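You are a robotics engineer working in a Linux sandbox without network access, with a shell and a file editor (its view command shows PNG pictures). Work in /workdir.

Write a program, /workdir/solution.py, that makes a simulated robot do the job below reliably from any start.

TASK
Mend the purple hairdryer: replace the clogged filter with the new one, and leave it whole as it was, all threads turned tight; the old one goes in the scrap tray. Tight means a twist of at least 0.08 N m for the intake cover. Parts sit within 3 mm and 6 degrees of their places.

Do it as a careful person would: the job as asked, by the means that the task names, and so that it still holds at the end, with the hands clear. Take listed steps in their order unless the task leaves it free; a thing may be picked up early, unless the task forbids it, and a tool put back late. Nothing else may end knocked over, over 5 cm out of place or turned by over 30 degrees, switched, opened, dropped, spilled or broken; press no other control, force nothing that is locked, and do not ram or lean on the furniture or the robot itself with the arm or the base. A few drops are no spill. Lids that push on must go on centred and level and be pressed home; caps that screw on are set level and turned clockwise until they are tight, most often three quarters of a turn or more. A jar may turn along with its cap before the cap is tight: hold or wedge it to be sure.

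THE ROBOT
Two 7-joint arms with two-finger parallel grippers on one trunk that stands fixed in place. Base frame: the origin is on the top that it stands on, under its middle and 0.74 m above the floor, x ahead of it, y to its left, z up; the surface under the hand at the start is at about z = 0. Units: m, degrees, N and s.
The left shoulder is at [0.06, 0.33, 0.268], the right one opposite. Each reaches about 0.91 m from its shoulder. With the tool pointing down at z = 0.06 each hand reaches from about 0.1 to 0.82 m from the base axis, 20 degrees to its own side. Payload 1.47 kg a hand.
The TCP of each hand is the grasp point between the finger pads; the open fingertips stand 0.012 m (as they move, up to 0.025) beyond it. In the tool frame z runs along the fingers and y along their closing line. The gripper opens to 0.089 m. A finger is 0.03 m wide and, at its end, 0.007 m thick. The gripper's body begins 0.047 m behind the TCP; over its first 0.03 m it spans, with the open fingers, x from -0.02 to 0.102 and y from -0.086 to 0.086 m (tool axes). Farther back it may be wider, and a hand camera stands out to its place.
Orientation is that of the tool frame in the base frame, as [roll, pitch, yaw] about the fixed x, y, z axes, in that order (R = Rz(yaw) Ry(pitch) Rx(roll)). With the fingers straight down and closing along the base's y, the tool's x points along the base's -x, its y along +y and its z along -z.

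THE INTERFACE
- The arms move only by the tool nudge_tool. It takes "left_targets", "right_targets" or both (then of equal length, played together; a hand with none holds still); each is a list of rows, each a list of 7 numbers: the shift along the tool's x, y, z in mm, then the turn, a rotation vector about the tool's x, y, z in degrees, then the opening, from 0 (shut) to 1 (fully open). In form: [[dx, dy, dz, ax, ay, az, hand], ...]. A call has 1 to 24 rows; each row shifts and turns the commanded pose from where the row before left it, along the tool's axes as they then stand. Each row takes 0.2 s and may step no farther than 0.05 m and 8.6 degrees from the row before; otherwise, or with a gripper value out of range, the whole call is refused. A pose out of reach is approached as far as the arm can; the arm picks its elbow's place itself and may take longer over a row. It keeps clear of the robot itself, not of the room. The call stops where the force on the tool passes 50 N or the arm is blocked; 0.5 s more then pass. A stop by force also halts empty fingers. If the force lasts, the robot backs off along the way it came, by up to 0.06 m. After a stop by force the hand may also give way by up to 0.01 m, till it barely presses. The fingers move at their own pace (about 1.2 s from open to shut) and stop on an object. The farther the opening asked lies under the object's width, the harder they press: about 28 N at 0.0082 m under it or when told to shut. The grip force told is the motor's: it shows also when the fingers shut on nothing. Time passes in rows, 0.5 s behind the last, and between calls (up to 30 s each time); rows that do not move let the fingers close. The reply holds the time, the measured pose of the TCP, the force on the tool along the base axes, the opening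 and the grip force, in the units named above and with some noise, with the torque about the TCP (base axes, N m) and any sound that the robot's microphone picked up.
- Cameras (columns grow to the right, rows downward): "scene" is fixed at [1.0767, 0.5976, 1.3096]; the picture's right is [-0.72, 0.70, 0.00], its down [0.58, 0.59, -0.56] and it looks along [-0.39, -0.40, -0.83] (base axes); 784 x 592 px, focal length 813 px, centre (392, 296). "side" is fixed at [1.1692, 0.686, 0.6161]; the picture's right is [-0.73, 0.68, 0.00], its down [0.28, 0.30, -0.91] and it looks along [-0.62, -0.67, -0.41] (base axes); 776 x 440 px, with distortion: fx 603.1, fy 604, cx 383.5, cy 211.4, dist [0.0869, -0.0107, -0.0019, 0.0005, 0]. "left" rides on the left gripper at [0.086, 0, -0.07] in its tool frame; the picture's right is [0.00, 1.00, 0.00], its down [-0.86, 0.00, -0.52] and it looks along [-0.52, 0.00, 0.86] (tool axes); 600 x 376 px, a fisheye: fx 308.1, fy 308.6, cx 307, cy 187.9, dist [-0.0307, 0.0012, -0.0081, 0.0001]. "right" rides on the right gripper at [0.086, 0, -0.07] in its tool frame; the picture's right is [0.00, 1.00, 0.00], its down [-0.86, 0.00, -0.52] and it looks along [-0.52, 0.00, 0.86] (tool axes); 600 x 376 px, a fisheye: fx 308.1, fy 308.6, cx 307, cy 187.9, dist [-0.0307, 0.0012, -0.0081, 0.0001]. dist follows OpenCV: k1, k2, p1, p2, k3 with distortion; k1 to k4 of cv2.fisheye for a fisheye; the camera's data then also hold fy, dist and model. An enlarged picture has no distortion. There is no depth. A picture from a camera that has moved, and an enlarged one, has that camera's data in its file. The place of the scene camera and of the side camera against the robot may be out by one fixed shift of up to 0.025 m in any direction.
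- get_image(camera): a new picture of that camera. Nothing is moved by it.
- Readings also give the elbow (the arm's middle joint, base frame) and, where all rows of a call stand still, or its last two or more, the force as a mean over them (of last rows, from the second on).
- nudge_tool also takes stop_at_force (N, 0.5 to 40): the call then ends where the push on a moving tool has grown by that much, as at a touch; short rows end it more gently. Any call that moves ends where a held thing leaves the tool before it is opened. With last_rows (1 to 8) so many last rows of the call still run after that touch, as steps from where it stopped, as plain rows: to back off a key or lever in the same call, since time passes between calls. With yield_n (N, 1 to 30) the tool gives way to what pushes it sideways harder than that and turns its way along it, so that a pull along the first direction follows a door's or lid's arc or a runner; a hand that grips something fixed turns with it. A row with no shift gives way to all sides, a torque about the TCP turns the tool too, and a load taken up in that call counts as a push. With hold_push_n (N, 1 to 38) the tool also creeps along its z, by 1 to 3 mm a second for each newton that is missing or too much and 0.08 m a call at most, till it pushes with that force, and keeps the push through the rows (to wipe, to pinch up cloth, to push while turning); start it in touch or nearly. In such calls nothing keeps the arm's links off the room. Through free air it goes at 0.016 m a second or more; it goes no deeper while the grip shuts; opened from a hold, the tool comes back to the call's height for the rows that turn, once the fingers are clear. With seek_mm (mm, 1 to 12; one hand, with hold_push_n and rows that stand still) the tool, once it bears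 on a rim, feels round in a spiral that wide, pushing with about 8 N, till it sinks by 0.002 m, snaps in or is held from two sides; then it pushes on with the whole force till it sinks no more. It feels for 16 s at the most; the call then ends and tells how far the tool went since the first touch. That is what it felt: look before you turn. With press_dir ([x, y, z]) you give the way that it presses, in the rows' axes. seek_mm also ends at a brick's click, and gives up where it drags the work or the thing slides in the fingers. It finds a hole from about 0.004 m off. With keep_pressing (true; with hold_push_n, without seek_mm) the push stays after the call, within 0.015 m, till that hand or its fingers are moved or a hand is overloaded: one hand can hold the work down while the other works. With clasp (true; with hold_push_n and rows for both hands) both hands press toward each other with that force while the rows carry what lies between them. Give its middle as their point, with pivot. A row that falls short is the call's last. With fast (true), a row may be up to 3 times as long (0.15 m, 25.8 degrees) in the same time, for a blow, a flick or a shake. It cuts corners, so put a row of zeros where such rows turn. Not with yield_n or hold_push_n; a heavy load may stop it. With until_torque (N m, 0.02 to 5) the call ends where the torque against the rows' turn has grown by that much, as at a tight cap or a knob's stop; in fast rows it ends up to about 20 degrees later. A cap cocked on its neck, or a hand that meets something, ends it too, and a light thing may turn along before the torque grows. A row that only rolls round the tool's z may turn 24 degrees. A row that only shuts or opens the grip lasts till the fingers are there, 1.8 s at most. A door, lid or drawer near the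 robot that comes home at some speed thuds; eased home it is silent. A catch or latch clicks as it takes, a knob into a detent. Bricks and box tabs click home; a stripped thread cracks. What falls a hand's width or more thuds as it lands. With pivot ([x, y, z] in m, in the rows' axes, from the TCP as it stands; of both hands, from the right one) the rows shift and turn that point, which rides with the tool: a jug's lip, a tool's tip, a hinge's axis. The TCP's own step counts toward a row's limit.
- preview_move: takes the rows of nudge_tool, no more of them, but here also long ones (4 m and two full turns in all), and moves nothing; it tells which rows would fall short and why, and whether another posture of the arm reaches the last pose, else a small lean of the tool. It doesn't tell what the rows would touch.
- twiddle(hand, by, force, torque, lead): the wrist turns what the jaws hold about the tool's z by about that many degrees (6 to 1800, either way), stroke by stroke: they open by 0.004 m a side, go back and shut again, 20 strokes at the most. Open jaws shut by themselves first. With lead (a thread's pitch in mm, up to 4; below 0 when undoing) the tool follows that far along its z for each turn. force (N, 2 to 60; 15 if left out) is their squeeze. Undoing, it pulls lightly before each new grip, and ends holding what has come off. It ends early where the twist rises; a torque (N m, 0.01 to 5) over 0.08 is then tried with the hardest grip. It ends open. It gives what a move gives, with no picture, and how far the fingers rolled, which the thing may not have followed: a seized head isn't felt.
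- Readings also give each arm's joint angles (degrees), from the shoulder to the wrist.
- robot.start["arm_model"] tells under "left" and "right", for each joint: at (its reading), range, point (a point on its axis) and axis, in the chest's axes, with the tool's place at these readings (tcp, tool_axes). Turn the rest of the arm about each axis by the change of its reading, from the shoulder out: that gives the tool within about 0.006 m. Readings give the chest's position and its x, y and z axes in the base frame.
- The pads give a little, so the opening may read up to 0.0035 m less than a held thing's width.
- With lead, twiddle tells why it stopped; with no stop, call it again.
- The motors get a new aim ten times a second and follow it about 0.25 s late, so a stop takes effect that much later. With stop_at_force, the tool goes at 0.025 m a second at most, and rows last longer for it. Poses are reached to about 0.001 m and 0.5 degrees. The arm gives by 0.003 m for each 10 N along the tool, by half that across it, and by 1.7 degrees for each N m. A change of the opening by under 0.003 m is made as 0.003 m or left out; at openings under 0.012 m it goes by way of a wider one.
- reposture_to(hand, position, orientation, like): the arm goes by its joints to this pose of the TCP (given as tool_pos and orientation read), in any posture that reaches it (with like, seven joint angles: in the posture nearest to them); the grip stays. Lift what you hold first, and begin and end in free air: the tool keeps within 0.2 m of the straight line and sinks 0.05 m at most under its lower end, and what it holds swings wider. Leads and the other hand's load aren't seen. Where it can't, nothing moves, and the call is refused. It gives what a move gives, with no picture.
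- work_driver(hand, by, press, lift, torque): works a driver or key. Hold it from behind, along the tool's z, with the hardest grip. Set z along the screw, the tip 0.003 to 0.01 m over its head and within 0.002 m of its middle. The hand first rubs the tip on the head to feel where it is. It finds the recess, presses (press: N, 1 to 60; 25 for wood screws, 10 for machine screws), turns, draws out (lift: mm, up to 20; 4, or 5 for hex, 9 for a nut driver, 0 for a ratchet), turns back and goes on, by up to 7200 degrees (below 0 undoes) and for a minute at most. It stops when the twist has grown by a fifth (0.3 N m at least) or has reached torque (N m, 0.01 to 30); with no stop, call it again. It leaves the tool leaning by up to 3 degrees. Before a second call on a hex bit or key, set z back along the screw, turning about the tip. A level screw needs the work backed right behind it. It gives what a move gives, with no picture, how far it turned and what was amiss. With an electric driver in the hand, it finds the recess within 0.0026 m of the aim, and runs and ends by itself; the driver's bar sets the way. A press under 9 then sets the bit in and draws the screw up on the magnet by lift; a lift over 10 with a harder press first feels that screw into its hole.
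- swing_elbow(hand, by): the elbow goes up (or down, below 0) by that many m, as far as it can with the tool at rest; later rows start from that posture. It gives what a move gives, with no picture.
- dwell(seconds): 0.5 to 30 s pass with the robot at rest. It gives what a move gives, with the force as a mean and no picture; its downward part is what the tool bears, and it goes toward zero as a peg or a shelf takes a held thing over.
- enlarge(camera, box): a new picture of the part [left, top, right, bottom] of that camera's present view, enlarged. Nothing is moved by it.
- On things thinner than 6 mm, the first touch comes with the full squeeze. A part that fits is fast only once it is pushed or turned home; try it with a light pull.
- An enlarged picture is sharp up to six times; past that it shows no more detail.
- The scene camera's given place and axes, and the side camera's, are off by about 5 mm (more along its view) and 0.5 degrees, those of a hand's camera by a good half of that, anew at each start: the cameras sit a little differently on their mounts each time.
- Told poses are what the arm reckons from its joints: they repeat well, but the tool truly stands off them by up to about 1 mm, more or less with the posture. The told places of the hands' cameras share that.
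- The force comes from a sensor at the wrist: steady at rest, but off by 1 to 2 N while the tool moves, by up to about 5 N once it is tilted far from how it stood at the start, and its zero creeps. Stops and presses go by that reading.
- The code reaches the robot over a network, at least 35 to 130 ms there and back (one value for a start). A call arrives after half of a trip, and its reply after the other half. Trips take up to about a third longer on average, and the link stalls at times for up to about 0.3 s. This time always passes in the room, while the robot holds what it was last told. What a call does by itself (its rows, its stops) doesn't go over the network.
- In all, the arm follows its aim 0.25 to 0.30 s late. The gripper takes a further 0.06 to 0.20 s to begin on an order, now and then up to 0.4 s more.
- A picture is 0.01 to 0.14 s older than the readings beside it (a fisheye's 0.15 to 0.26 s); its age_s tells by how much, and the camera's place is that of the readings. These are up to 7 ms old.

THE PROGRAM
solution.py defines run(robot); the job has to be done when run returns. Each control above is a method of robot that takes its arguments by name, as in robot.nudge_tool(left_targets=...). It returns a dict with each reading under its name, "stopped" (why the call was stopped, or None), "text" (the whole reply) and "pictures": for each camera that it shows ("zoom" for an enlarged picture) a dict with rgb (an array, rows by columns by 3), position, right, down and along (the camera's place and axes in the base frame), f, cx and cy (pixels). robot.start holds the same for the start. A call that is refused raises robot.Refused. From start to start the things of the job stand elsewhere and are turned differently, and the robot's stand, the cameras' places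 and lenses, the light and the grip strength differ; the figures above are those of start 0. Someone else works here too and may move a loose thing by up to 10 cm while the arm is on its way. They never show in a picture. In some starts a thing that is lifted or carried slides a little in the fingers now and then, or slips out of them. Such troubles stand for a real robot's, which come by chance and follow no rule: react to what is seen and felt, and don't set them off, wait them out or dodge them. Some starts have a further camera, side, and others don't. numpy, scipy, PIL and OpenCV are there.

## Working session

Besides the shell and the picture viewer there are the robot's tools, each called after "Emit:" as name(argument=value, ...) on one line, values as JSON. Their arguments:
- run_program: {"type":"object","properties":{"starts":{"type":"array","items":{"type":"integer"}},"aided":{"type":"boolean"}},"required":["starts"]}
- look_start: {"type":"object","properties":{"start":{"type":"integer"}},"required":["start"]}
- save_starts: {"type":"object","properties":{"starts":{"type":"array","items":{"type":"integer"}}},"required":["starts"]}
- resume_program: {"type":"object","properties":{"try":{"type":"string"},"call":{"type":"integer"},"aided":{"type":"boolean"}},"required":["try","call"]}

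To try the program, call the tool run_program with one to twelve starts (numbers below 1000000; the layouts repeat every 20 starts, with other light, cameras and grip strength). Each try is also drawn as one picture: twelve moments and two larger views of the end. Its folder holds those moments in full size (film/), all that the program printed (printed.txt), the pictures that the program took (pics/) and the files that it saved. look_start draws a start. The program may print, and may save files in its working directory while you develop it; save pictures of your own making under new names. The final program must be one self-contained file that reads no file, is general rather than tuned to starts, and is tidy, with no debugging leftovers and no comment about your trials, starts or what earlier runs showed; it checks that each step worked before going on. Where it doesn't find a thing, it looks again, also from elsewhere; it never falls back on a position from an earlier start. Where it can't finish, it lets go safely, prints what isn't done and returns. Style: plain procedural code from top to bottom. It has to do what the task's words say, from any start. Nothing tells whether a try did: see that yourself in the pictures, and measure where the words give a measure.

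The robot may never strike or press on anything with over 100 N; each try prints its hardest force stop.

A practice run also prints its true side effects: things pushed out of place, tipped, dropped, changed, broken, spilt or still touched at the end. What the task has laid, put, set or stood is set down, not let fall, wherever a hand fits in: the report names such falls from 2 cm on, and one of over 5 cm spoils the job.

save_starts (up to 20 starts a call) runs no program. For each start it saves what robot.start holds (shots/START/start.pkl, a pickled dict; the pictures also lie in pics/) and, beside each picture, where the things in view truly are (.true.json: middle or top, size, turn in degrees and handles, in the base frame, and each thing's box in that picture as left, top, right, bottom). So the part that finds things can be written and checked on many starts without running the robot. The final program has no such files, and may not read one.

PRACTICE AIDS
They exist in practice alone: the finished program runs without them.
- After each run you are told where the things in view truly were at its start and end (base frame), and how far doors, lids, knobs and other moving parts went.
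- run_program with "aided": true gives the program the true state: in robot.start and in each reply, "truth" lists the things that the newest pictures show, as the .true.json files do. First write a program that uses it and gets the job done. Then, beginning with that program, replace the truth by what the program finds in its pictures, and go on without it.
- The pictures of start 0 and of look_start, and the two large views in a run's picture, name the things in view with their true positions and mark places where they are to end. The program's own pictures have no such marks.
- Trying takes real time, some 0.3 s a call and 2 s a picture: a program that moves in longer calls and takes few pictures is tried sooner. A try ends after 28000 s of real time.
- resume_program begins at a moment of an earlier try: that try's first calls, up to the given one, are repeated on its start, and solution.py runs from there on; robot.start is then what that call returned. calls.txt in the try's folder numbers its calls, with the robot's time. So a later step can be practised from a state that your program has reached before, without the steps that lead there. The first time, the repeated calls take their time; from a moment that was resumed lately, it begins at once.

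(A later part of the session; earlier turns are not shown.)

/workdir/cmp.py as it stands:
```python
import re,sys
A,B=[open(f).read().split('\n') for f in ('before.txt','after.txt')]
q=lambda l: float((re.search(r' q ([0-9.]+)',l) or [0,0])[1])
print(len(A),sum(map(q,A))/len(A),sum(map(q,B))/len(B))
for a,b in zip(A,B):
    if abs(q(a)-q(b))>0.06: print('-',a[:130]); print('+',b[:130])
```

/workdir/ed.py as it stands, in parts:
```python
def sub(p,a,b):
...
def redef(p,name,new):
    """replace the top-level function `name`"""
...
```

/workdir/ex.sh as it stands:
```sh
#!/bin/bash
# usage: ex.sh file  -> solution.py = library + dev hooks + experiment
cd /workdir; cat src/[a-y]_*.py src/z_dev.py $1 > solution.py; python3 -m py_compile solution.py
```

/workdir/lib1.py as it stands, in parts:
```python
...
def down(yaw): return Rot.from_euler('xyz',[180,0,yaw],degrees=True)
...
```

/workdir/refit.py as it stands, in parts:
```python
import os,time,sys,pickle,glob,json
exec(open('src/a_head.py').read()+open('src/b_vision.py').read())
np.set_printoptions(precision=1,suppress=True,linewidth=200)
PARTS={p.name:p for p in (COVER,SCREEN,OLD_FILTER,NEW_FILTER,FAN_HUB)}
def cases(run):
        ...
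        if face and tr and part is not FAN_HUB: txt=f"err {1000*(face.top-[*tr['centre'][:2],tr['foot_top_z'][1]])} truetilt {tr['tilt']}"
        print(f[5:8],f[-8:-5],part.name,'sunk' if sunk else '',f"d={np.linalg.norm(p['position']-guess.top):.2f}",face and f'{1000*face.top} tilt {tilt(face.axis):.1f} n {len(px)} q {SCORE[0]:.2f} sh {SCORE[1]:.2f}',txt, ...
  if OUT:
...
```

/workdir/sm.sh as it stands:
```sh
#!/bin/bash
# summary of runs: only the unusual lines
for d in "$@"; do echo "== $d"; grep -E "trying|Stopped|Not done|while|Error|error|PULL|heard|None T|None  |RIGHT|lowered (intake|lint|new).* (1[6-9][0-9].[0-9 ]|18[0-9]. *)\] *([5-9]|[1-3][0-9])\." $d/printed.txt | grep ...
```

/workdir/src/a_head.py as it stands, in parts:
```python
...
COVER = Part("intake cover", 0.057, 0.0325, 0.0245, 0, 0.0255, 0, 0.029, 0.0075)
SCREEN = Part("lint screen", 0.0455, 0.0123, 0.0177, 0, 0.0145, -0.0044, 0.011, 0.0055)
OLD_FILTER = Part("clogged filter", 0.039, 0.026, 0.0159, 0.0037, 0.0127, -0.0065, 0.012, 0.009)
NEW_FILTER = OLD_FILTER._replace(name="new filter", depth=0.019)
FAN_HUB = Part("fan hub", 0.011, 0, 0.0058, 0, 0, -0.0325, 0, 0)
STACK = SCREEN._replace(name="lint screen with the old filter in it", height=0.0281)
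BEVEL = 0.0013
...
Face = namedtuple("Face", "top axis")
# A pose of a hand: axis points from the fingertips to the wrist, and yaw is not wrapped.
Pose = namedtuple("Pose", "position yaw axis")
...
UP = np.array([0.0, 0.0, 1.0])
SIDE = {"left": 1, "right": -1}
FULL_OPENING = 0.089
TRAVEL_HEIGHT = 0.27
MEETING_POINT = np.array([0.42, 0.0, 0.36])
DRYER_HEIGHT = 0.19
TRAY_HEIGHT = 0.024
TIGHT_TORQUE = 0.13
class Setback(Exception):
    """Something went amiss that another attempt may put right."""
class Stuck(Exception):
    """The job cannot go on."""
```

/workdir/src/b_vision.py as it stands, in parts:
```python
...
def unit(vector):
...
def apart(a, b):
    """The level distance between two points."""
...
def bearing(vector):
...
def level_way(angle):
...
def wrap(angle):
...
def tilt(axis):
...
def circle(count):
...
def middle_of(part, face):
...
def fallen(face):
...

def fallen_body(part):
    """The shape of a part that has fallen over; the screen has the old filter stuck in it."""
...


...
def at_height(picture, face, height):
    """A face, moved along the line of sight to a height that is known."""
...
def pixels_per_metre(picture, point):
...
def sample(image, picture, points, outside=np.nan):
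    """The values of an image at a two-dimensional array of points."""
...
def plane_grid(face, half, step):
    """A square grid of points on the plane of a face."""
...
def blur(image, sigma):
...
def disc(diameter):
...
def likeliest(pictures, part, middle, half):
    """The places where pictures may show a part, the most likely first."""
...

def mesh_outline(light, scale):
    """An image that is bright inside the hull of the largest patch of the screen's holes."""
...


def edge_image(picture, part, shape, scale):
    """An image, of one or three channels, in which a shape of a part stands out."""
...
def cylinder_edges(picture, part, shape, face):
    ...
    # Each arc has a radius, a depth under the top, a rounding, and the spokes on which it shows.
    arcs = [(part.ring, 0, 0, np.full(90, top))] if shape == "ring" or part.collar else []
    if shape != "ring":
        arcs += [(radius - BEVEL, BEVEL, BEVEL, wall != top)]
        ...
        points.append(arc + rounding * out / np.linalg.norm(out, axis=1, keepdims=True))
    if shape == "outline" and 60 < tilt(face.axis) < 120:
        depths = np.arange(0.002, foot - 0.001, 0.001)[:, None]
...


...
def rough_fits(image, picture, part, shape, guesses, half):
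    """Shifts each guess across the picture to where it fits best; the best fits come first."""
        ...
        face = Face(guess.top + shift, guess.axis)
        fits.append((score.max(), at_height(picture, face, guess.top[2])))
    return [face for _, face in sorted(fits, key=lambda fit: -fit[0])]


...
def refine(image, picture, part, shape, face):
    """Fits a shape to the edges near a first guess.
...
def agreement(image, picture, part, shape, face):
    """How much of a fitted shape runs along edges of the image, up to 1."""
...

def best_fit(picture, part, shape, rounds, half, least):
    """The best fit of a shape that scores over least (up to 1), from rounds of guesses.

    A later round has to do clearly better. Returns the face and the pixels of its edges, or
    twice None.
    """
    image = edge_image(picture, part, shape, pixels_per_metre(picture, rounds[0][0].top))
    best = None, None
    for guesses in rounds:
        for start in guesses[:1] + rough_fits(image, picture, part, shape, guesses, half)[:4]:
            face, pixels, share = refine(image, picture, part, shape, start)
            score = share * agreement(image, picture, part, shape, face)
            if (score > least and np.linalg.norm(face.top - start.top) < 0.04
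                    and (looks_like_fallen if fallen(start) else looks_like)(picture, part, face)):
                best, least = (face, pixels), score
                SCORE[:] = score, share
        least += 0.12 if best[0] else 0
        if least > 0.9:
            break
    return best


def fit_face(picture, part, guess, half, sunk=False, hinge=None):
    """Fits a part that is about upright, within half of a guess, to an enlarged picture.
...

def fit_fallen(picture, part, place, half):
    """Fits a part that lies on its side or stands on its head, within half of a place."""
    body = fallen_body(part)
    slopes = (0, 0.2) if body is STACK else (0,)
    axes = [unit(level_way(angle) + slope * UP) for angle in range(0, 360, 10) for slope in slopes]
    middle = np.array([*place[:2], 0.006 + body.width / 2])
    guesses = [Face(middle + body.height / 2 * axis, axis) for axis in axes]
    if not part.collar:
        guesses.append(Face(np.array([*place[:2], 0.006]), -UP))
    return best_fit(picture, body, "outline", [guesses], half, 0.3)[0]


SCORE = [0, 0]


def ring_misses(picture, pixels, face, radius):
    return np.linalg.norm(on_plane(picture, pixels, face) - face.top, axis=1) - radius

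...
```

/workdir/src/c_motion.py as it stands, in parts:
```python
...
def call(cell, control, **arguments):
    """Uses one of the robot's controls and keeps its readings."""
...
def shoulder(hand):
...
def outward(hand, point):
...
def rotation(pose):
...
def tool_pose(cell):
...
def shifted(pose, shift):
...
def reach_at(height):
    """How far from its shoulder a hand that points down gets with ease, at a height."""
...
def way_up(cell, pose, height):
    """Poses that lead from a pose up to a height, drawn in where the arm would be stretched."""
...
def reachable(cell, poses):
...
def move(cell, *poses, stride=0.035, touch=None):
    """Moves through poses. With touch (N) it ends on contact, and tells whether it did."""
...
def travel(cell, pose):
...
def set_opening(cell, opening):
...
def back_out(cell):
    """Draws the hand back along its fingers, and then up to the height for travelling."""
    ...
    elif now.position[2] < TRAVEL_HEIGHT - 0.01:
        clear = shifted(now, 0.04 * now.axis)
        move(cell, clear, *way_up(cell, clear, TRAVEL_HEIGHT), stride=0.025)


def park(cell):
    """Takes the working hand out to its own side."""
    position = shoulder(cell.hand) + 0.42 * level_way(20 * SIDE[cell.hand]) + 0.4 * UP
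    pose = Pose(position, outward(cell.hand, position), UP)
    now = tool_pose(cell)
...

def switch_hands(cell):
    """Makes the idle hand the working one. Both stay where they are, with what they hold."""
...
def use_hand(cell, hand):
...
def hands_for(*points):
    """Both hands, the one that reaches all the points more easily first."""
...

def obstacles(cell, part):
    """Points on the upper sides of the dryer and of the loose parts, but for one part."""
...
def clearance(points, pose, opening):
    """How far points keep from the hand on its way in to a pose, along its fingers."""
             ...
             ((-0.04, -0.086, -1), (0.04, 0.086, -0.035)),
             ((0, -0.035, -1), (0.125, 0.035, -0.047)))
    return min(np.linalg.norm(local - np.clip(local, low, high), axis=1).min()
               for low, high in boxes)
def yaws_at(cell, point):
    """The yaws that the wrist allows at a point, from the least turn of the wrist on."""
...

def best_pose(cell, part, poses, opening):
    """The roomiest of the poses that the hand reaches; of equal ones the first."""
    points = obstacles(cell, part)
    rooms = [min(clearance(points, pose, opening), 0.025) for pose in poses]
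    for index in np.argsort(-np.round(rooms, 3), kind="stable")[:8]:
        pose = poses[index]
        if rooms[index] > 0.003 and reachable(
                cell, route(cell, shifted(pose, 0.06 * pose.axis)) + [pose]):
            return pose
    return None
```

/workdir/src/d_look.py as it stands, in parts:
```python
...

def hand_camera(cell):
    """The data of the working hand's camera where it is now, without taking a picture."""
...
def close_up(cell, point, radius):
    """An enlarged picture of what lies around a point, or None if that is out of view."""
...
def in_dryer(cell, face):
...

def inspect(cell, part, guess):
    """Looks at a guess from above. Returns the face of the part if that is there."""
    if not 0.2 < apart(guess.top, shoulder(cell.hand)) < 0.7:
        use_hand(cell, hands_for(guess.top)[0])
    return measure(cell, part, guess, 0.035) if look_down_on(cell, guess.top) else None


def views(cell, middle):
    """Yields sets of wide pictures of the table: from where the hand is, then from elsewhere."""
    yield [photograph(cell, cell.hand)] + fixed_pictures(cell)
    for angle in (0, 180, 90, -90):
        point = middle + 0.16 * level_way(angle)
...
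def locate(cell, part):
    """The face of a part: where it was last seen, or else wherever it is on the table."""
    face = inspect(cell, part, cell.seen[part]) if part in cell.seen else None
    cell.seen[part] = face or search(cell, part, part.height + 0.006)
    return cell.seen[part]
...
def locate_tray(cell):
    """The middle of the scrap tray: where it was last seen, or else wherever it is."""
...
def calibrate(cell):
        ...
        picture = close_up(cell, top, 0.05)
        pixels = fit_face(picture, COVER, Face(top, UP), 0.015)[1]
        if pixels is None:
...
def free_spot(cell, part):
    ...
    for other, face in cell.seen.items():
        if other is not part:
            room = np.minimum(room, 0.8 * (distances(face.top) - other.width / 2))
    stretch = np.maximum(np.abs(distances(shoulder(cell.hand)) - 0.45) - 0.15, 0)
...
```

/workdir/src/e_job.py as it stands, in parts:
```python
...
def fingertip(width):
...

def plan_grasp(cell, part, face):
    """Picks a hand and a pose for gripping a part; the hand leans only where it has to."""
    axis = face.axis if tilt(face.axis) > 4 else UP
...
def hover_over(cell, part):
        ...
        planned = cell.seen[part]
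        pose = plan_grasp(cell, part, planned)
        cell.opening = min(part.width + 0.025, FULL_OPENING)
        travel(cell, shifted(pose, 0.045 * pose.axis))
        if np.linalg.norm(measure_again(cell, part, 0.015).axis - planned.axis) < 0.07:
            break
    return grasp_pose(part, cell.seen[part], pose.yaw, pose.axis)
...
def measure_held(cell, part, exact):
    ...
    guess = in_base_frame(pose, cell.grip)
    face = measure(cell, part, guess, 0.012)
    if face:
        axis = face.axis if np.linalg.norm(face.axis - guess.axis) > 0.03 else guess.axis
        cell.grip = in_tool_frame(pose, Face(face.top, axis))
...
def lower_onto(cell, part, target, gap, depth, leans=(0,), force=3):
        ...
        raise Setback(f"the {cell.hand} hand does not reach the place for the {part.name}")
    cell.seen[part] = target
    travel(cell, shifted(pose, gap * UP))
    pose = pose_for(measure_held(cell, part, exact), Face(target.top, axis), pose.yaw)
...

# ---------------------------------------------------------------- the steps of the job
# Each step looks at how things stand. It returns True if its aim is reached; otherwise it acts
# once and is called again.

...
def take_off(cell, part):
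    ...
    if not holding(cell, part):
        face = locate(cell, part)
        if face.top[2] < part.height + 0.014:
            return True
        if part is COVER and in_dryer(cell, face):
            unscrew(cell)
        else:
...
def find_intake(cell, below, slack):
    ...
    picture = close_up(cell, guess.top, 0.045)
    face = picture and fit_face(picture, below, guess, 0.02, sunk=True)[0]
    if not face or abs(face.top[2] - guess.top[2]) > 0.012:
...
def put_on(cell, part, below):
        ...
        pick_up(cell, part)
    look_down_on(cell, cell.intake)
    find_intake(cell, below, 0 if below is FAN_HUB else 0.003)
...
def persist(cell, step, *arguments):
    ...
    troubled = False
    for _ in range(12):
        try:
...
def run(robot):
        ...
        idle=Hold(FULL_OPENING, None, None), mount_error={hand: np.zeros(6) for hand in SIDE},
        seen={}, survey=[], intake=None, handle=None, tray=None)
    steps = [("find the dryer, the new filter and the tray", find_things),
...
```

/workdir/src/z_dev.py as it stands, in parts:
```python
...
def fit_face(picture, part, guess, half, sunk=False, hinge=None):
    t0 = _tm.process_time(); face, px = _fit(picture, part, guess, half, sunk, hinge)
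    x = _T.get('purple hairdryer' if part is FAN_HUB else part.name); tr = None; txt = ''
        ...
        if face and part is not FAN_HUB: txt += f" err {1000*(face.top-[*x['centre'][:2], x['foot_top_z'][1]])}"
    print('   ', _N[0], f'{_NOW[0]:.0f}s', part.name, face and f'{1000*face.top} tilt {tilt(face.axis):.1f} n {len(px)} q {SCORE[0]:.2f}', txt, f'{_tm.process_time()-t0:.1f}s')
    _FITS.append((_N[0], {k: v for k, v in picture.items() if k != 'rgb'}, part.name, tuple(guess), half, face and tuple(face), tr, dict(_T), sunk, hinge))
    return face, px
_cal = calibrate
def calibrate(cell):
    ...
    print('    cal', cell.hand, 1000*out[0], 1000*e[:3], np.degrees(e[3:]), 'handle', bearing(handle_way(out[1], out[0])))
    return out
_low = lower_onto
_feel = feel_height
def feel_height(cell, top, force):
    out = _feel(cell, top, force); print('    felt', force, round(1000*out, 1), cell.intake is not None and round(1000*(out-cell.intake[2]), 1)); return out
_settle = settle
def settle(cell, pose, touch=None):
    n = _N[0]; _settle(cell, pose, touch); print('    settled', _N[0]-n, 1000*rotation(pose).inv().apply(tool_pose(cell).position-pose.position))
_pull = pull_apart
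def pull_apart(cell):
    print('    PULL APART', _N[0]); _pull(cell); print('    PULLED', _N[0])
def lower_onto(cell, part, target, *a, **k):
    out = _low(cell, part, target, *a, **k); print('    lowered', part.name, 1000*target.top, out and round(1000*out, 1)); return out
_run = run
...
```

View /workdir/m.png

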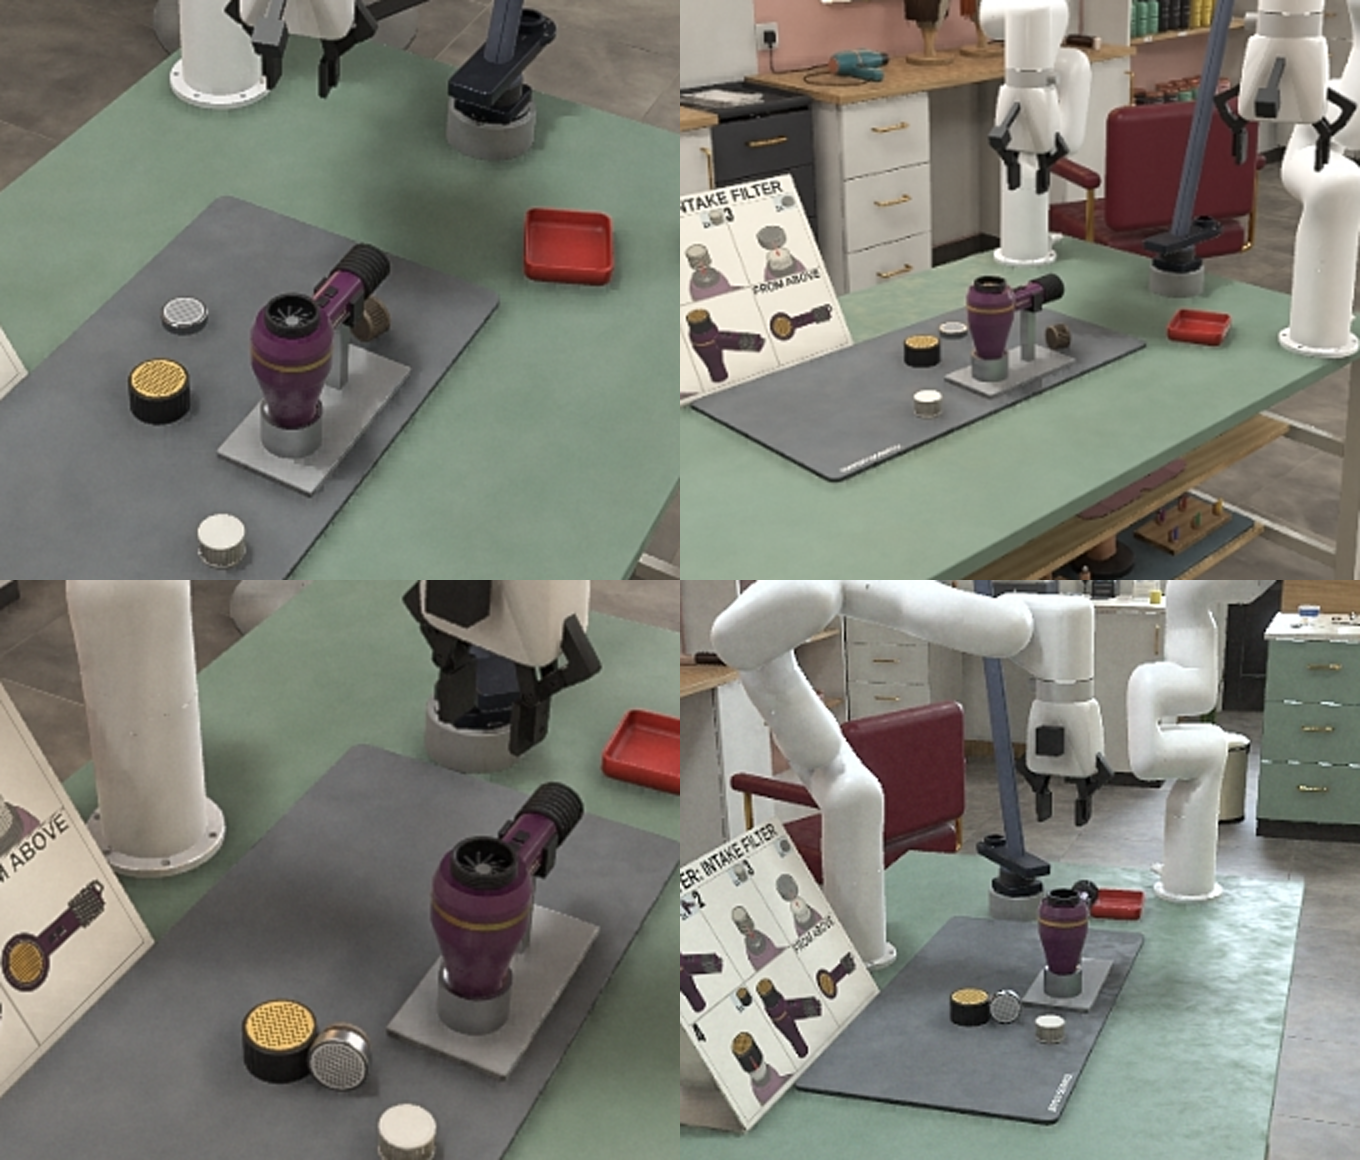

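```bash
cd /workdir && cp -r src src_v3 && cat > p1.py <<'E'
from ed import *
# ---- head
sub('a_head.py','''# A pose of a hand:''','''# How well a face fits a picture (up to 1), and the pixels of the edges that lie on it.
Fit = namedtuple("Fit", "score face pixels")
# A pose of a hand:''')
sub('a_head.py','''FULL_OPENING = 0.089
''','''FULL_OPENING = 0.089
CAMERA_PLACE = np.array([0.086, 0.0, -0.07])
''')
sub('a_head.py','''DRYER_HEIGHT = 0.19
''','''TABLE_HEIGHT = 0.006
DRYER_HEIGHT = 0.19
''')
# ---- vision
sub('b_vision.py','''    arcs = [(part.ring, 0, 0, np.full(90, top))] if shape == "ring" or part.collar else []
''','''    arcs = [(part.ring, 0, 0, np.full(90, shape == "ring" or (top and part.collar > 0)))]
''')
sub('b_vision.py','''        fits.append((score.max(), at_height(picture, face, guess.top[2])))
''','''        fits.append((score.max(), at_height(picture, face, guess.top[2]) if fallen(face) else face))
''')
redef('b_vision.py','best_fit','''
def best_fit(picture, part, shape, rounds, half, least):
    """The best fit of a shape that scores over least, from rounds of guesses.

    A later round has to do clearly better. Without any such fit, the face is None.
    """
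    image = edge_image(picture, part, shape, pixels_per_metre(picture, rounds[0][0].top))
    best = Fit(0, None, None)
    for guesses in rounds:
        for start in guesses[:1] + rough_fits(image, picture, part, shape, guesses, half)[:4]:
            face, pixels, share = refine(image, picture, part, shape, start)
            score = share * agreement(image, picture, part, shape, face)
            if (score > least and np.linalg.norm(face.top - start.top) < 0.04
                    and (looks_like_fallen if fallen(start) else looks_like)(picture, part, face)):
                best, least = Fit(score, face, pixels), score
        least += 0.12 if best.face else 0
        if least > 0.9:
            break
    return best
''')
redef('b_vision.py','fit_fallen','''
def fit_fallen(picture, part, place, half):
    """Fits a part that lies on its side or stands on its head, within half of a place."""
    body = fallen_body(part)
    slopes = (0, 0.2) if body is STACK else (0,)
    axes = [unit(level_way(angle) + slope * UP) for angle in range(0, 360, 10) for slope in slopes]
    middle = np.array([*place[:2], TABLE_HEIGHT + body.width / 2])
    guesses = [Face(middle + body.height / 2 * axis, axis) for axis in axes]
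    if not part.collar:
        guesses.append(Face(np.array([*place[:2], TABLE_HEIGHT]), -UP))
    fit = best_fit(picture, body, "outline", [guesses], half, 0.36)
    if not fit.face or not fallen(fit.face):
        return Fit(0, None, None)
    height = TABLE_HEIGHT + (body.width if lying(fit.face) else body.height) / 2
    height += body.height / 2 * fit.face.axis[2]
    return fit._replace(face=at_height(picture, fit.face, height))
''')
sub('b_vision.py','''SCORE = [0, 0]


''','')
sub('b_vision.py','''def fallen_body(part):''','''def lying(face):
    return 55 < tilt(face.axis) < 125


def fallen_body(part):''')
sub('b_vision.py','''shape == "outline" and 60 < tilt(face.axis) < 120:''','''shape == "outline" and lying(face):''')
sub('b_vision.py','''def mesh_outline(light, scale):''','''def changed_places(before, after, known):
    """Where something of a part's size has come or gone on the table, the clearest place first.

    The same cameras took the pictures before and after; known places are left out.
    """
    step = 0.004
    grid = plane_grid(Face(np.array([0.42, 0.0, 0.022]), UP), 0.48, step)
    free = np.ones(grid.shape[:2], np.float32)
    for place in known:
        free[np.linalg.norm(grid[..., :2] - place[:2], axis=-1) < 0.036] = 0
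    score = 0
    for pictures in zip(before, after):
        first, second = (np.log(sample(blur(picture["rgb"], 0.8), picture, grid) + 15)
                         for picture in pictures)
        change = np.abs(second - first - np.nanmedian(second - first, axis=(0, 1))).max(axis=-1)
        change = cv2.morphologyEx(np.minimum(np.nan_to_num(change), 0.3), cv2.MORPH_CLOSE, disc(2))
        change = free * cv2.morphologyEx(change, cv2.MORPH_OPEN, disc(0.016 / step))
        score += np.maximum(blur(change, 0.01 / step) - blur(change, 0.04 / step), 0)
    peaks = (score >= cv2.dilate(score, disc(0.06 / step))) & (score > 0.05)
    return list(grid[peaks][np.argsort(-score[peaks])])


def mesh_outline(light, scale):''')
# ---- motion
redef('c_motion.py','route','''
def entry_to(pose):
    """Where a hand that comes from above begins to follow its fingers in to a pose."""
    return shifted(pose, 0.1 * pose.axis) if tilt(pose.axis) > 15 else pose


def route(cell, pose):
    """The way to a pose: straight if it is close, else over everything on the table."""
    now = tool_pose(cell)
    if (apart(now.position, pose.position) < 0.02 and abs(now.yaw - pose.yaw) < 10
            and np.linalg.norm(now.axis - pose.axis) < 0.25):
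        return [pose]
    entry = entry_to(pose)
    return way_up(cell, now, TRAVEL_HEIGHT) + way_up(cell, entry, TRAVEL_HEIGHT)[::-1] + [entry, pose]
''')
sub('c_motion.py','''        clear = shifted(now, 0.04 * now.axis)
''','''        clear = entry_to(shifted(now, 0.04 * now.axis))
''')
redef('c_motion.py','obstacles','''
def dryer_points(cell):
    """Points on the dryer's body and handle, and on the holder under them."""
    rim = np.column_stack([circle(16), np.zeros(16)])
    rings = [(0, 0.025, 0.02), (0, 0.036, 0.045), (0, 0.036, 0.075), (0, 0.03, 0.11),
             (0, 0.03, 0.14), (0.085, 0.015, 0.095), (0.085, 0.015, 0.13)]
    rings += [(along, 0.02, depth) for along in np.arange(0.04, 0.15, 0.02)
              for depth in (0.035, 0.065)]
    return np.concatenate([cell.intake + along * cell.handle + radius * rim - depth * UP
                           for along, radius, depth in rings])


def obstacles(cell, part):
    """Points on the dryer and on the rims of the loose parts, but for one part."""
    rim = np.column_stack([circle(16), np.zeros(16)])
    return np.concatenate([dryer_points(cell)] + [
        face.top + other.width / 2 * rim for other, face in cell.seen.items()
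        if other.name != part.name and not in_dryer(cell, face)])
''')
sub('c_motion.py','''             ((0, -0.035, -1), (0.125, 0.035, -0.047)))
''','''             ((0, -0.035, -1), (0.125, 0.035, -0.047)),
             ((-0.055, -0.055, -1), (0.055, 0.055, -0.1)))
''')
redef('c_motion.py','best_pose','''
def best_pose(cell, part, poses, opening):
    """The roomiest of the poses that the hand reaches; of equal ones the first."""
    points, rooms = obstacles(cell, part), []
    for pose in poses:
        way = [pose] + way_up(cell, entry_to(shifted(pose, 0.04 * pose.axis)), 0.2)
        rooms.append(min(0.025, *(clearance(points, step, opening) for step in way)))
    for index in np.argsort(-np.round(rooms, 3), kind="stable")[:20]:
        pose = poses[index]
        if rooms[index] > 0.003 and reachable(
                cell, route(cell, shifted(pose, 0.04 * pose.axis)) + [pose]):
            return pose
    return None
''')
# ---- looking
sub('d_look.py','''def hand_camera(cell):''','''def overview(cell):
    """Parks both hands, and takes a picture with every camera."""
    for _ in SIDE:
        park(cell)
        switch_hands(cell)
    return [cell.robot.get_image(camera=camera)["pictures"][camera]
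            for camera in cell.robot.start["pictures"]]


def hand_camera(cell):''')
redef('d_look.py','measure','''
def other_places(cell, part):
    """Where the other parts were last seen on the table."""
    return [face.top for other, face in cell.seen.items() if other is not part and face.top[2] < 0.1]


def measure(cell, part, guess, half):
    """The face of a part that the hand camera sees within half of a guess, or None."""
    if fallen(guess) and part is not cell.held:
        place = middle_of(fallen_body(part), guess)
        guess = Face(np.array([*place[:2], TABLE_HEIGHT + part.height]), UP)
    picture = close_up(cell, guess.top, half + part.width / 2 + 0.008)
    if not picture:
        return None
    if part is cell.held:
        hinge = rotation(tool_pose(cell)).apply([0, 1, 0])
        return fit_face(picture, part, guess, half, hinge=hinge).face
    fit = fit_face(picture, part, guess, half, cell.intake is not None and in_dryer(cell, guess))
    if guess.top[2] < 0.1 and fit.score < 0.6:
        rival = fit_fallen(picture, part, guess.top, half)
        if rival.score > fit.score and all(apart(middle_of(part, rival.face), place) > 0.025
                                           for place in other_places(cell, part)):
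            return rival.face
    return fit.face
''')
redef('d_look.py','look_down_on','''
def sight_room(cell, pose, point):
    """By how much the hand camera sees past the dryer to a point on the table, up to 0.03."""
    if cell.intake is None or point[2] > 0.1:
        return 0.03
    sight = unit(pose.position + rotation(pose).apply(CAMERA_PLACE) - point)
    offsets = np.cross(dryer_points(cell) - point, sight)
    return min(round(np.linalg.norm(offsets, axis=1).min(), 2), 0.03)


def look_down_on(cell, point, anew=False):
    """Takes the hand to where its camera has a good view of a point; if anew, from another side."""
    height = max(TRAVEL_HEIGHT, point[2] + 0.11)
    reach = np.clip(apart(point, shoulder(cell.hand)), 0.25, reach_at(height))
    position = shoulder(cell.hand) + reach * level_way(outward(cell.hand, point)) + height * UP
    if apart(position, point) > 0.05:
        yaws = [outward(cell.hand, point) + turn for turn in (90, -90)]
    else:
        yaws = yaws_at(cell, position)[::3]
    poses = [Pose(position, yaw, UP) for yaw in yaws
             if not anew or abs(yaw - tool_pose(cell).yaw) > 60]
    for pose in sorted(poses, key=lambda pose: -sight_room(cell, pose, point)):
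        if reachable(cell, route(cell, pose)):
            travel(cell, pose)
            return True
    return False
''')
redef('d_look.py','inspect','''
def inspect(cell, part, guess):
    """Looks at a guess from above, from two sides if need be. Returns the part's face or None."""
    if not 0.2 < apart(guess.top, shoulder(cell.hand)) < 0.7:
        use_hand(cell, hands_for(guess.top)[0])
    for anew in (False, True):
        face = look_down_on(cell, guess.top, anew) and measure(cell, part, guess, 0.035)
        if face:
            return face
    return None
''')
redef('d_look.py','search','''
def places_to_try(cell, part, height):
    """Yields lists of places for a part: first where the table has changed, then by its looks."""
    if cell.first_overview and height < 0.1:
        places = changed_places(cell.first_overview, overview(cell), other_places(cell, part))
        yield [np.array([*place[:2], height]) for place in places]
    middle = np.array([0.42, 0.0, height])
    for pictures in views(cell, middle):
        yield likeliest(pictures, part, middle, 0.45)


def search(cell, part, height):
    """Looks all over the table for a part whose top is about that high."""
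    tried = []
    for places in places_to_try(cell, part, height):
        places = [place for place in places if apart(place, shoulder(hands_for(place)[0])) < 0.85
                  and all(apart(place, other) > 0.02 for other in tried)]
        for place in places[:4]:
            tried.append(place)
            face = inspect(cell, part, Face(place, UP))
            if face:
                return face
    raise Stuck(f"the {part.name} is nowhere to be seen")
''')
sub('d_look.py','search(cell, part, part.height + 0.006)','search(cell, part, TABLE_HEIGHT + part.height)')
sub('d_look.py','fit_face(picture, COVER, Face(top, UP), 0.015)[1]','fit_face(picture, COVER, Face(top, UP), 0.015).pixels')
sub('d_look.py','''        if other is not part:
            room''','''        if other.name != part.name:
            room''')
# ---- job
sub('e_job.py','0.02, sunk=True)[0]','0.02, sunk=True).face')
sub('e_job.py','''    park(cell)
    switch_hands(cell)
    park(cell)
    cell.seen[COVER] =''','''    cell.first_overview = overview(cell)
    cell.seen[COVER] =''')
sub('e_job.py','seen={}, survey=[],','seen={}, first_overview=None, survey=[],')
E
python3 p1.py && grep -n "SCORE" src/*.py refit.py t3.py | cut -c1-80
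```

```text
src/z_dev.py:30:    print('   ', _N[0], f'{_NOW[0]:.0f}s', part.name, face and f
refit.py:37:        print(f[5:8],f[-8:-5],part.name,'sunk' if sunk else '',f"d={
t3.py:7:    t=time.time(); SCORE[:]=0,0; face=fit_fallen(p,part,c+[*rng.uniform(
t3.py:12:        txt=f'mid {1000*middle_of(body,face)} tilt {tilt(face.axis):.0f
t3.py:15:        SCORE[:]=0,0
t3.py:16:        if q is not part and fit_fallen(p,q,c,0.035): others.append(f'{
t3.py:18:        if f: others.append(f'UP{q.name[:3]}{SCORE[0]:.2f}/z{1000*f.top
```

```bash
cd /workdir && cat > p1.py <<'E'
from ed import *
sub('a_head.py','''STACK = SCREEN''','''PARTS = {part.name: part for part in (COVER, SCREEN, OLD_FILTER, NEW_FILTER)}
STACK = SCREEN''')
redef('d_look.py','measure','''
def measure(cell, part, guess, half):
    """The face of a part that the hand camera sees within half of a guess, or None."""
    picture = close_up(cell, guess.top, half + part.width / 2 + 0.008)
    if part is cell.held:
        sunk, hinge = False, rotation(tool_pose(cell)).apply([0, 1, 0])
    else:
        sunk, hinge = cell.intake is not None and in_dryer(cell, guess), None
    return picture and fit_face(picture, part, guess, half, sunk, hinge).face


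def measure_on_table(cell, part, place, half):
    """The face of a part within half of a place on the table, upright or fallen, or None."""
    guess = Face(np.array([*place[:2], TABLE_HEIGHT + part.height]), UP)
    picture = close_up(cell, guess.top, half + part.width / 2 + 0.008)
    if not picture:
        return None
    fit = fit_face(picture, part, guess, half)
    if fit.score < 0.6:
        rival = fit_fallen(picture, part, place, half)
        if rival.score > fit.score and all(apart(middle_of(part, rival.face), other) > 0.025
                                           for other in other_places(cell, part)):
            return rival.face
    return fit.face
''')
sub('d_look.py','''        face = look_down_on(cell, guess.top, anew) and measure(cell, part, guess, 0.035)
        if face:
''','''        if not look_down_on(cell, guess.top, anew):
            break
        if guess.top[2] < 0.1:
            face = measure_on_table(cell, part, guess.top, 0.035)
        else:
            face = measure(cell, part, guess, 0.035)
        if face:
''')
sub('e_job.py','''def plan_grasp(cell, part, face):
    """Picks a hand and a pose for gripping a part; the hand leans only where it has to."""''','''def plan_grasp(cell, part, face):
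    """Picks a hand and a pose for gripping a part, or None; the hand leans only if it has to."""''')
sub('e_job.py','''                return pose
    raise Stuck(f"neither hand reaches the {part.name}")
''','''                return pose
    return None
''')
sub('e_job.py','''        pose = plan_grasp(cell, part, planned)
''','''        pose = plan_grasp(cell, part, planned)
        if not pose:
            rescue(cell, part)
            raise Setback(f"the {part.name} stood where it is hard to get at")
''')
sub('e_job.py','''    face = measure(cell, part, guess, 0.012)
    if face:
''','''    face = measure(cell, part, guess, 0.012) if part.ring else None
    if face:
''')
sub('e_job.py','''    cell.seen[part] = target
''','''    cell.seen[PARTS[part.name]] = target
''')
sub('e_job.py','''

# ---------------------------------------------------------------- the steps of the job''','''

def turn_over(cell, part, face):
    """Passes the part that is held by its foot to the other hand; face is in the tool's frame."""
    meet(cell, part, face)
    switch_hands(cell)
    let_go(cell, part)
    park(cell)
    switch_hands(cell)
    back_out(cell)


def rescue_grips(part, face):
    """Yields lists of grips: first those that stand a lying part up, then those that move it.

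    A grip is the turn of the hand from the part's axis, and its leans about the closing line
    for taking the part and for setting it down. Leans above 0 raise the side of the camera.
    """
    if lying(face):
        righting = (0, 0, 55), (0, -20, 45), (180, 50, -20), (180, 35, -20)
        yield [(turn + end, first, last) for turn, first, last in righting
               for end in ((0, 180) if part.collar else (0,))]
    yield [(turn, lean, lean) for lean in (0, -20, 35, 50)
           for turn in range(0, 360, 90 if lying(face) else 30)]


def plan_rescue(cell, part, body, face):
    """Picks a hand, a pose and one of the grips for a part on the table."""
    middle = middle_of(body, face)
    for grips in rescue_grips(part, face):
        for hand in hands_for(middle):
            use_hand(cell, hand)
            away, poses = outward(hand, middle), []
            for turn, lean, _ in grips:
                yaw = away + wrap(bearing(face.axis) + turn - away)
                axis = unit(UP - np.tan(np.radians(lean)) * level_way(yaw))
                poses.append(Pose(middle + 0.008 * axis, yaw, axis))
            pose = best_pose(cell, part, poses, body.width + 0.02)
            if pose:
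                return next(plan for plan in zip(poses, grips) if plan[0] is pose)
    raise Stuck(f"neither hand reaches the {part.name}")


def rescue(cell, part):
    """Takes up a part that has fallen over or is hard to get at, so that it can be set up anew.

    The hand then holds a stand-in for the part, whose face looks the way that is to be up.
    """
    face = cell.seen[part]
    if in_dryer(cell, face):
        raise Stuck(f"neither hand reaches the {part.name}")
    body = fallen_body(part) if fallen(face) else part
    pose, (turn, _, lean) = plan_rescue(cell, part, body, face)
    width = body.height if lying(face) and turn % 180 else body.width
    cell.opening = width + 0.02
    travel(cell, shifted(pose, 0.04 * pose.axis))
    move(cell, shifted(pose, -0.02 * pose.axis), stride=0.002, touch=4)
    now = tool_pose(cell)
    if (now.position - pose.position) @ pose.axis > 0.018:
        raise Setback(f"the fingers met something on their way to the {part.name}")
    move(cell, shifted(now, (fingertip(width) - fingertip(cell.opening) + 0.003) * pose.axis))
    middle = in_tool_frame(tool_pose(cell), Face(middle_of(body, face), UP)).top
    up = np.array([np.sin(np.radians(lean)), 0, -np.cos(np.radians(lean))])
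    gripped = in_tool_frame(tool_pose(cell), face)
    grasp(cell, part._replace(width=width, height=body.width, ring=0),
          Face(middle + body.width / 2 * up, up))
    back_out(cell)
    now = tool_pose(cell)
    move(cell, Pose(now.position, outward(cell.hand, now.position), UP))
    if fallen(face) and not lying(face) and lean == 0:
        turn_over(cell, part, gripped)


def check_upright(cell, part):
    if fallen(cell.seen[part]):
        rescue(cell, part)
        raise Setback(f"the {part.name} had fallen over")


# ---------------------------------------------------------------- the steps of the job''')
sub('e_job.py','''        face = locate(cell, part)
        if face.top[2] < part.height + 0.014:
            return True
''','''        face = locate(cell, part)
        check_upright(cell, part)
        if face.top[2] < part.height + 0.014:
            return True
''')
sub('e_job.py','''        face = locate(cell, part)
        if face.top[2] < part.height + 0.014 and apart(face.top, locate_tray(cell)) < 0.032:
            return True
        use_hand(cell, hands_for(face.top, cell.tray)[0])
''','''        middle = middle_of(part, locate(cell, part))
        if middle[2] < 0.028 and apart(middle, locate_tray(cell)) < 0.04:
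            return True
        check_upright(cell, part)
        use_hand(cell, hands_for(middle, cell.tray)[0])
''')
sub('e_job.py','''            return True
        pick_up(cell, part)
    look_down_on''','''            return True
        check_upright(cell, part)
        pick_up(cell, part)
    look_down_on''')
sub('e_job.py','for _ in range(12):','for _ in range(16):')
# dev hooks
sub('z_dev.py','face, px = _fit(picture, part, guess, half, sunk, hinge)','out = _fit(picture, part, guess, half, sunk, hinge); q, face, px = out')
sub('z_dev.py','q {SCORE[0]:.2f}','q {q:.2f}')
sub('z_dev.py','''    return face, px
''','''    return out
_ff = fit_fallen
def fit_fallen(picture, part, place, half):
    out = _ff(picture, part, place, half); x = _T.get(part.name)
    print('    fallen?', _N[0], part.name, out.face and f'FALLEN {1000*middle_of(fallen_body(part), out.face)} tilt {tilt(out.face.axis):.0f} az {bearing(out.face.axis):.0f} q {out.score:.2f}', x and x['n'] == _N[0] and (x['centre'], x['tilt']))
    return out
_cp = changed_places
def changed_places(before, after, known):
    out = _cp(before, after, known); print('    CHANGES', _N[0], [(1000*p[:2]).round().tolist() for p in out[:8]]); _pk.dump((before, after, known, dict(_T)), open(f'changes{_N[0]}.pkl', 'wb')); return out
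_pr = plan_rescue
def plan_rescue(cell, part, body, face):
    out = _pr(cell, part, body, face); print('    RESCUE', _N[0], cell.hand, out[1], 'yaw', round(out[0].yaw - outward(cell.hand, face.top))); return out
''')
E
python3 p1.py && sed -i 's/face,px=fit_face(p,part,guess,half,sunk,p\[.hinge.\])/q_,face,px=fit_face(p,part,guess,half,sunk,p["hinge"])/; s/q {SCORE\[0\]:.2f} sh {SCORE\[1\]:.2f}/q {q_:.2f}/' refit.py && ./mk.sh dev && (python3 refit.py all runs/029_start10[3-6] runs/028_start17 > after.txt; python3 cmp.py)
cat > t4.py <<'E'
from refit import *
for run in sys.argv[1:]:
    for f,p,part,guess,half,sunk,old,tr,T in cases(run):
        if half<0.03 or guess.top[2]>0.1: continue
        a=fit_face(p,part,guess,half); t=time.time(); b=fit_fallen(p,part,guess.top,half)
        if b.score>0 or a.score<0.6: print(f[5:17],f[-8:-5],part.name,f'up {a.score:.2f} fallen {b.score:.2f}',b.face and round(tilt(b.face.axis)),tr and tr['tilt'],f'{time.time()-t:.1f}s')
E
python3 t4.py runs/029_start* | head -70
```

```text
1709 solution.py
293 0.8685324232081911 0.8685324232081911
029_start100 067 new filter up 0.42 fallen 0.00 None 0 0.5s
029_start100 112 intake cover up 1.00 fallen 0.76 177 0 0.6s
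029_start100 184 clogged filter up 0.85 fallen 0.37 100 0 0.5s
029_start100 190 new filter up 0.43 fallen 0.00 None 0 0.5s
029_start100 268 intake cover up 1.00 fallen 0.62 175 0 0.5s
029_start101 067 new filter up 0.49 fallen 0.00 None 0 0.5s
029_start101 115 intake cover up 1.00 fallen 0.94 180 0 0.5s
029_start101 180 clogged filter up 0.86 fallen 0.38 102 0 0.5s
029_start101 186 new filter up 0.44 fallen 0.00 None 0 0.5s
029_start101 260 intake cover up 1.00 fallen 0.74 177 0 0.6s
029_start102 068 new filter up 0.52 fallen 0.00 None 0 0.5s
029_start102 129 intake cover up 1.00 fallen 0.70 180 0 0.5s
029_start102 157 lint screen up 0.00 fallen 0.00 None 79 0.8s
029_start102 160 lint screen up 0.00 fallen 0.00 None 79 0.7s
029_start102 163 lint screen up 0.00 fallen 0.00 None 79 0.8s
029_start102 174 lint screen up 0.00 fallen 0.00 None 79 0.8s
029_start102 177 lint screen up 0.00 fallen 0.00 None 79 0.8s
029_start102 180 lint screen up 0.00 fallen 0.00 None 79 0.8s
029_start102 188 lint screen up 0.00 fallen 0.00 None 79 0.8s
029_start102 193 lint screen up 0.00 fallen 0.00 None 79 0.7s
029_start102 196 lint screen up 0.00 fallen 0.00 None 79 0.7s
029_start102 206 lint screen up 0.00 fallen 0.00 None 79 0.8s
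029_start102 209 lint screen up 0.00 fallen 0.00 None 79 0.7s
029_start102 212 lint screen up 0.00 fallen 0.57 80 79 0.7s
029_start102 221 lint screen up 0.00 fallen 0.00 None 79 0.7s
029_start102 231 lint screen up 0.00 fallen 0.00 None 79 0.7s
029_start103 067 new filter up 0.44 fallen 0.00 None 0 0.5s
029_start103 118 intake cover up 1.00 fallen 0.98 180 0 0.5s
029_start103 240 new filter up 0.40 fallen 0.00 None 0 0.5s
029_start103 365 intake cover up 1.00 fallen 0.80 180 0 0.6s
029_start103 374 intake cover up 0.00 fallen 0.00 None 0 0.5s
029_start103 380 intake cover up 1.00 fallen 0.98 180 0 0.6s
029_start104 068 new filter up 0.43 fallen 0.00 None 0 0.5s
029_start104 113 intake cover up 1.00 fallen 0.90 180 0 0.6s
029_start104 187 new filter up 0.45 fallen 0.00 None 0 0.5s
029_start104 267 intake cover up 1.00 fallen 0.90 180 0 0.5s
029_start105 067 new filter up 0.48 fallen 0.00 None 0 0.5s
029_start105 112 intake cover up 1.00 fallen 0.59 178 0 0.6s
029_start105 186 new filter up 0.40 fallen 0.00 None 0 0.5s
029_start105 261 intake cover up 1.00 fallen 0.83 180 0 0.6s
029_start106 068 new filter up 0.47 fallen 0.00 None 0 0.5s
029_start106 188 new filter up 0.48 fallen 0.00 None 0 0.5s
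029_start106 262 intake cover up 1.00 fallen 0.82 180 0 0.6s
029_start107 068 new filter up 0.44 fallen 0.00 None 0 0.5s
029_start107 113 intake cover up 1.00 fallen 0.61 178 0 0.6s
029_start107 187 new filter up 0.42 fallen 0.00 None 0 0.5s
029_start107 263 intake cover up 1.00 fallen 0.62 178 0 0.6s
029_start108 067 new filter up 0.47 fallen 0.00 None 0 0.5s
029_start108 109 intake cover up 1.00 fallen 0.68 177 0 0.6s
029_start108 183 new filter up 0.48 fallen 0.00 None 0 0.5s
029_start108 257 intake cover up 1.00 fallen 0.60 177 0 0.6s
029_start109 068 new filter up 0.42 fallen 0.00 None 0 0.5s
029_start109 108 intake cover up 1.00 fallen 0.86 180 0 0.5s
029_start109 185 new filter up 0.43 fallen 0.00 None 0 0.6s
029_start109 262 intake cover up 1.00 fallen 0.95 180 0 0.6s
029_start17/ 067 new filter up 0.46 fallen 0.00 None 0 0.5s
029_start17/ 115 intake cover up 1.00 fallen 0.98 180 0 0.6s
029_start17/ 240 clogged filter up 0.00 fallen 0.00 None 90 0.5s
029_start17/ 247 clogged filter up 0.00 fallen 0.00 None 90 0.5s
029_start17/ 251 clogged filter up 0.00 fallen 0.00 None 90 0.5s
029_start17/ 255 clogged filter up 0.00 fallen 0.00 None 90 0.5s
029_start17/ 264 clogged filter up 0.00 fallen 0.00 None 90 0.5s
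029_start17/ 268 clogged filter up 0.00 fallen 0.00 None 90 0.4s
029_start17/ 271 clogged filter up 0.00 fallen 0.00 None 90 0.6s
029_start17/ 281 clogged filter up 0.00 fallen 0.00 None 90 0.5s
029_start17/ 284 clogged filter up 0.00 fallen 0.00 None 90 0.5s
029_start17/ 288 clogged filter up 0.00 fallen 0.00 None 90 0.6s
029_start17/ 299 clogged filter up 0.00 fallen 0.00 None 90 0.5s
029_start17/ 302 clogged filter up 0.00 fallen 0.00 None 90 0.5s
029_start17/ 305 clogged filter up 0.00 fallen 0.00 None 90 0.5s
```

```bash
cd /workdir && cat > e2.py <<'E'
# forced drops, to practise the recovery
_lift = lift; _reach = reach_around; _DROP = []; _RNG = [None]; _SHOVE = [False]
def lift(cell, part, grip):
    if part is SCREEN and _SHOVE[0]:
        _SHOVE[0] = False; now = tool_pose(cell); move(cell, shifted(now, rotation(now).apply([0, 0.0025, 0])))
    _lift(cell, part, grip)
    if part.name in _DROP:
        _DROP.remove(part.name); rng = _RNG[0]
        for _ in range(30):
            spot = cell.intake + rng.uniform(0.07, 0.17) * level_way(rng.uniform(0, 360)); yaw = outward(cell.hand, spot) + rng.uniform(-50, 50)
            p = Pose(np.array([*spot[:2], 0.25]), yaw, unit(UP - np.tan(np.radians(rng.uniform(45, 58))) * level_way(yaw)))
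            if reachable(cell, [p]): break
        move(cell, p); o = cell.opening; set_opening(cell, part.width + 0.02); call(cell, 'dwell', seconds=2); set_opening(cell, o); move(cell, p._replace(axis=UP))
        cell.robot.get_image(camera='scene'); print('    DROPPED', _N[0], part.name, *[(_T[n]['centre'], _T[n]['tilt'], _T[n]['n'] == _N[0]) for n in (part.name,)])
_run2 = run
def run(robot):
    _RNG[0] = rng = np.random.default_rng(int(robot.start['pictures']['scene']['rgb'].sum()) + SEED)
    _DROP[:] = MODES[rng.integers(len(MODES))]; _SHOVE[0] = 'lint screen' in _DROP; print('    MODE', _DROP)
    _run2(robot)
SEED = 0
MODES = [['clogged filter', 'new filter'], ['lint screen', 'new filter'], ['lint screen', 'clogged filter']]
E
sed -i 's/"trying|Stopped/"MODE|DROPPED|RESCUE|CHANGES|FALLEN|trying|Stopped/' sm.sh && ./ex.sh e2.py
```

```text
(no output)
```

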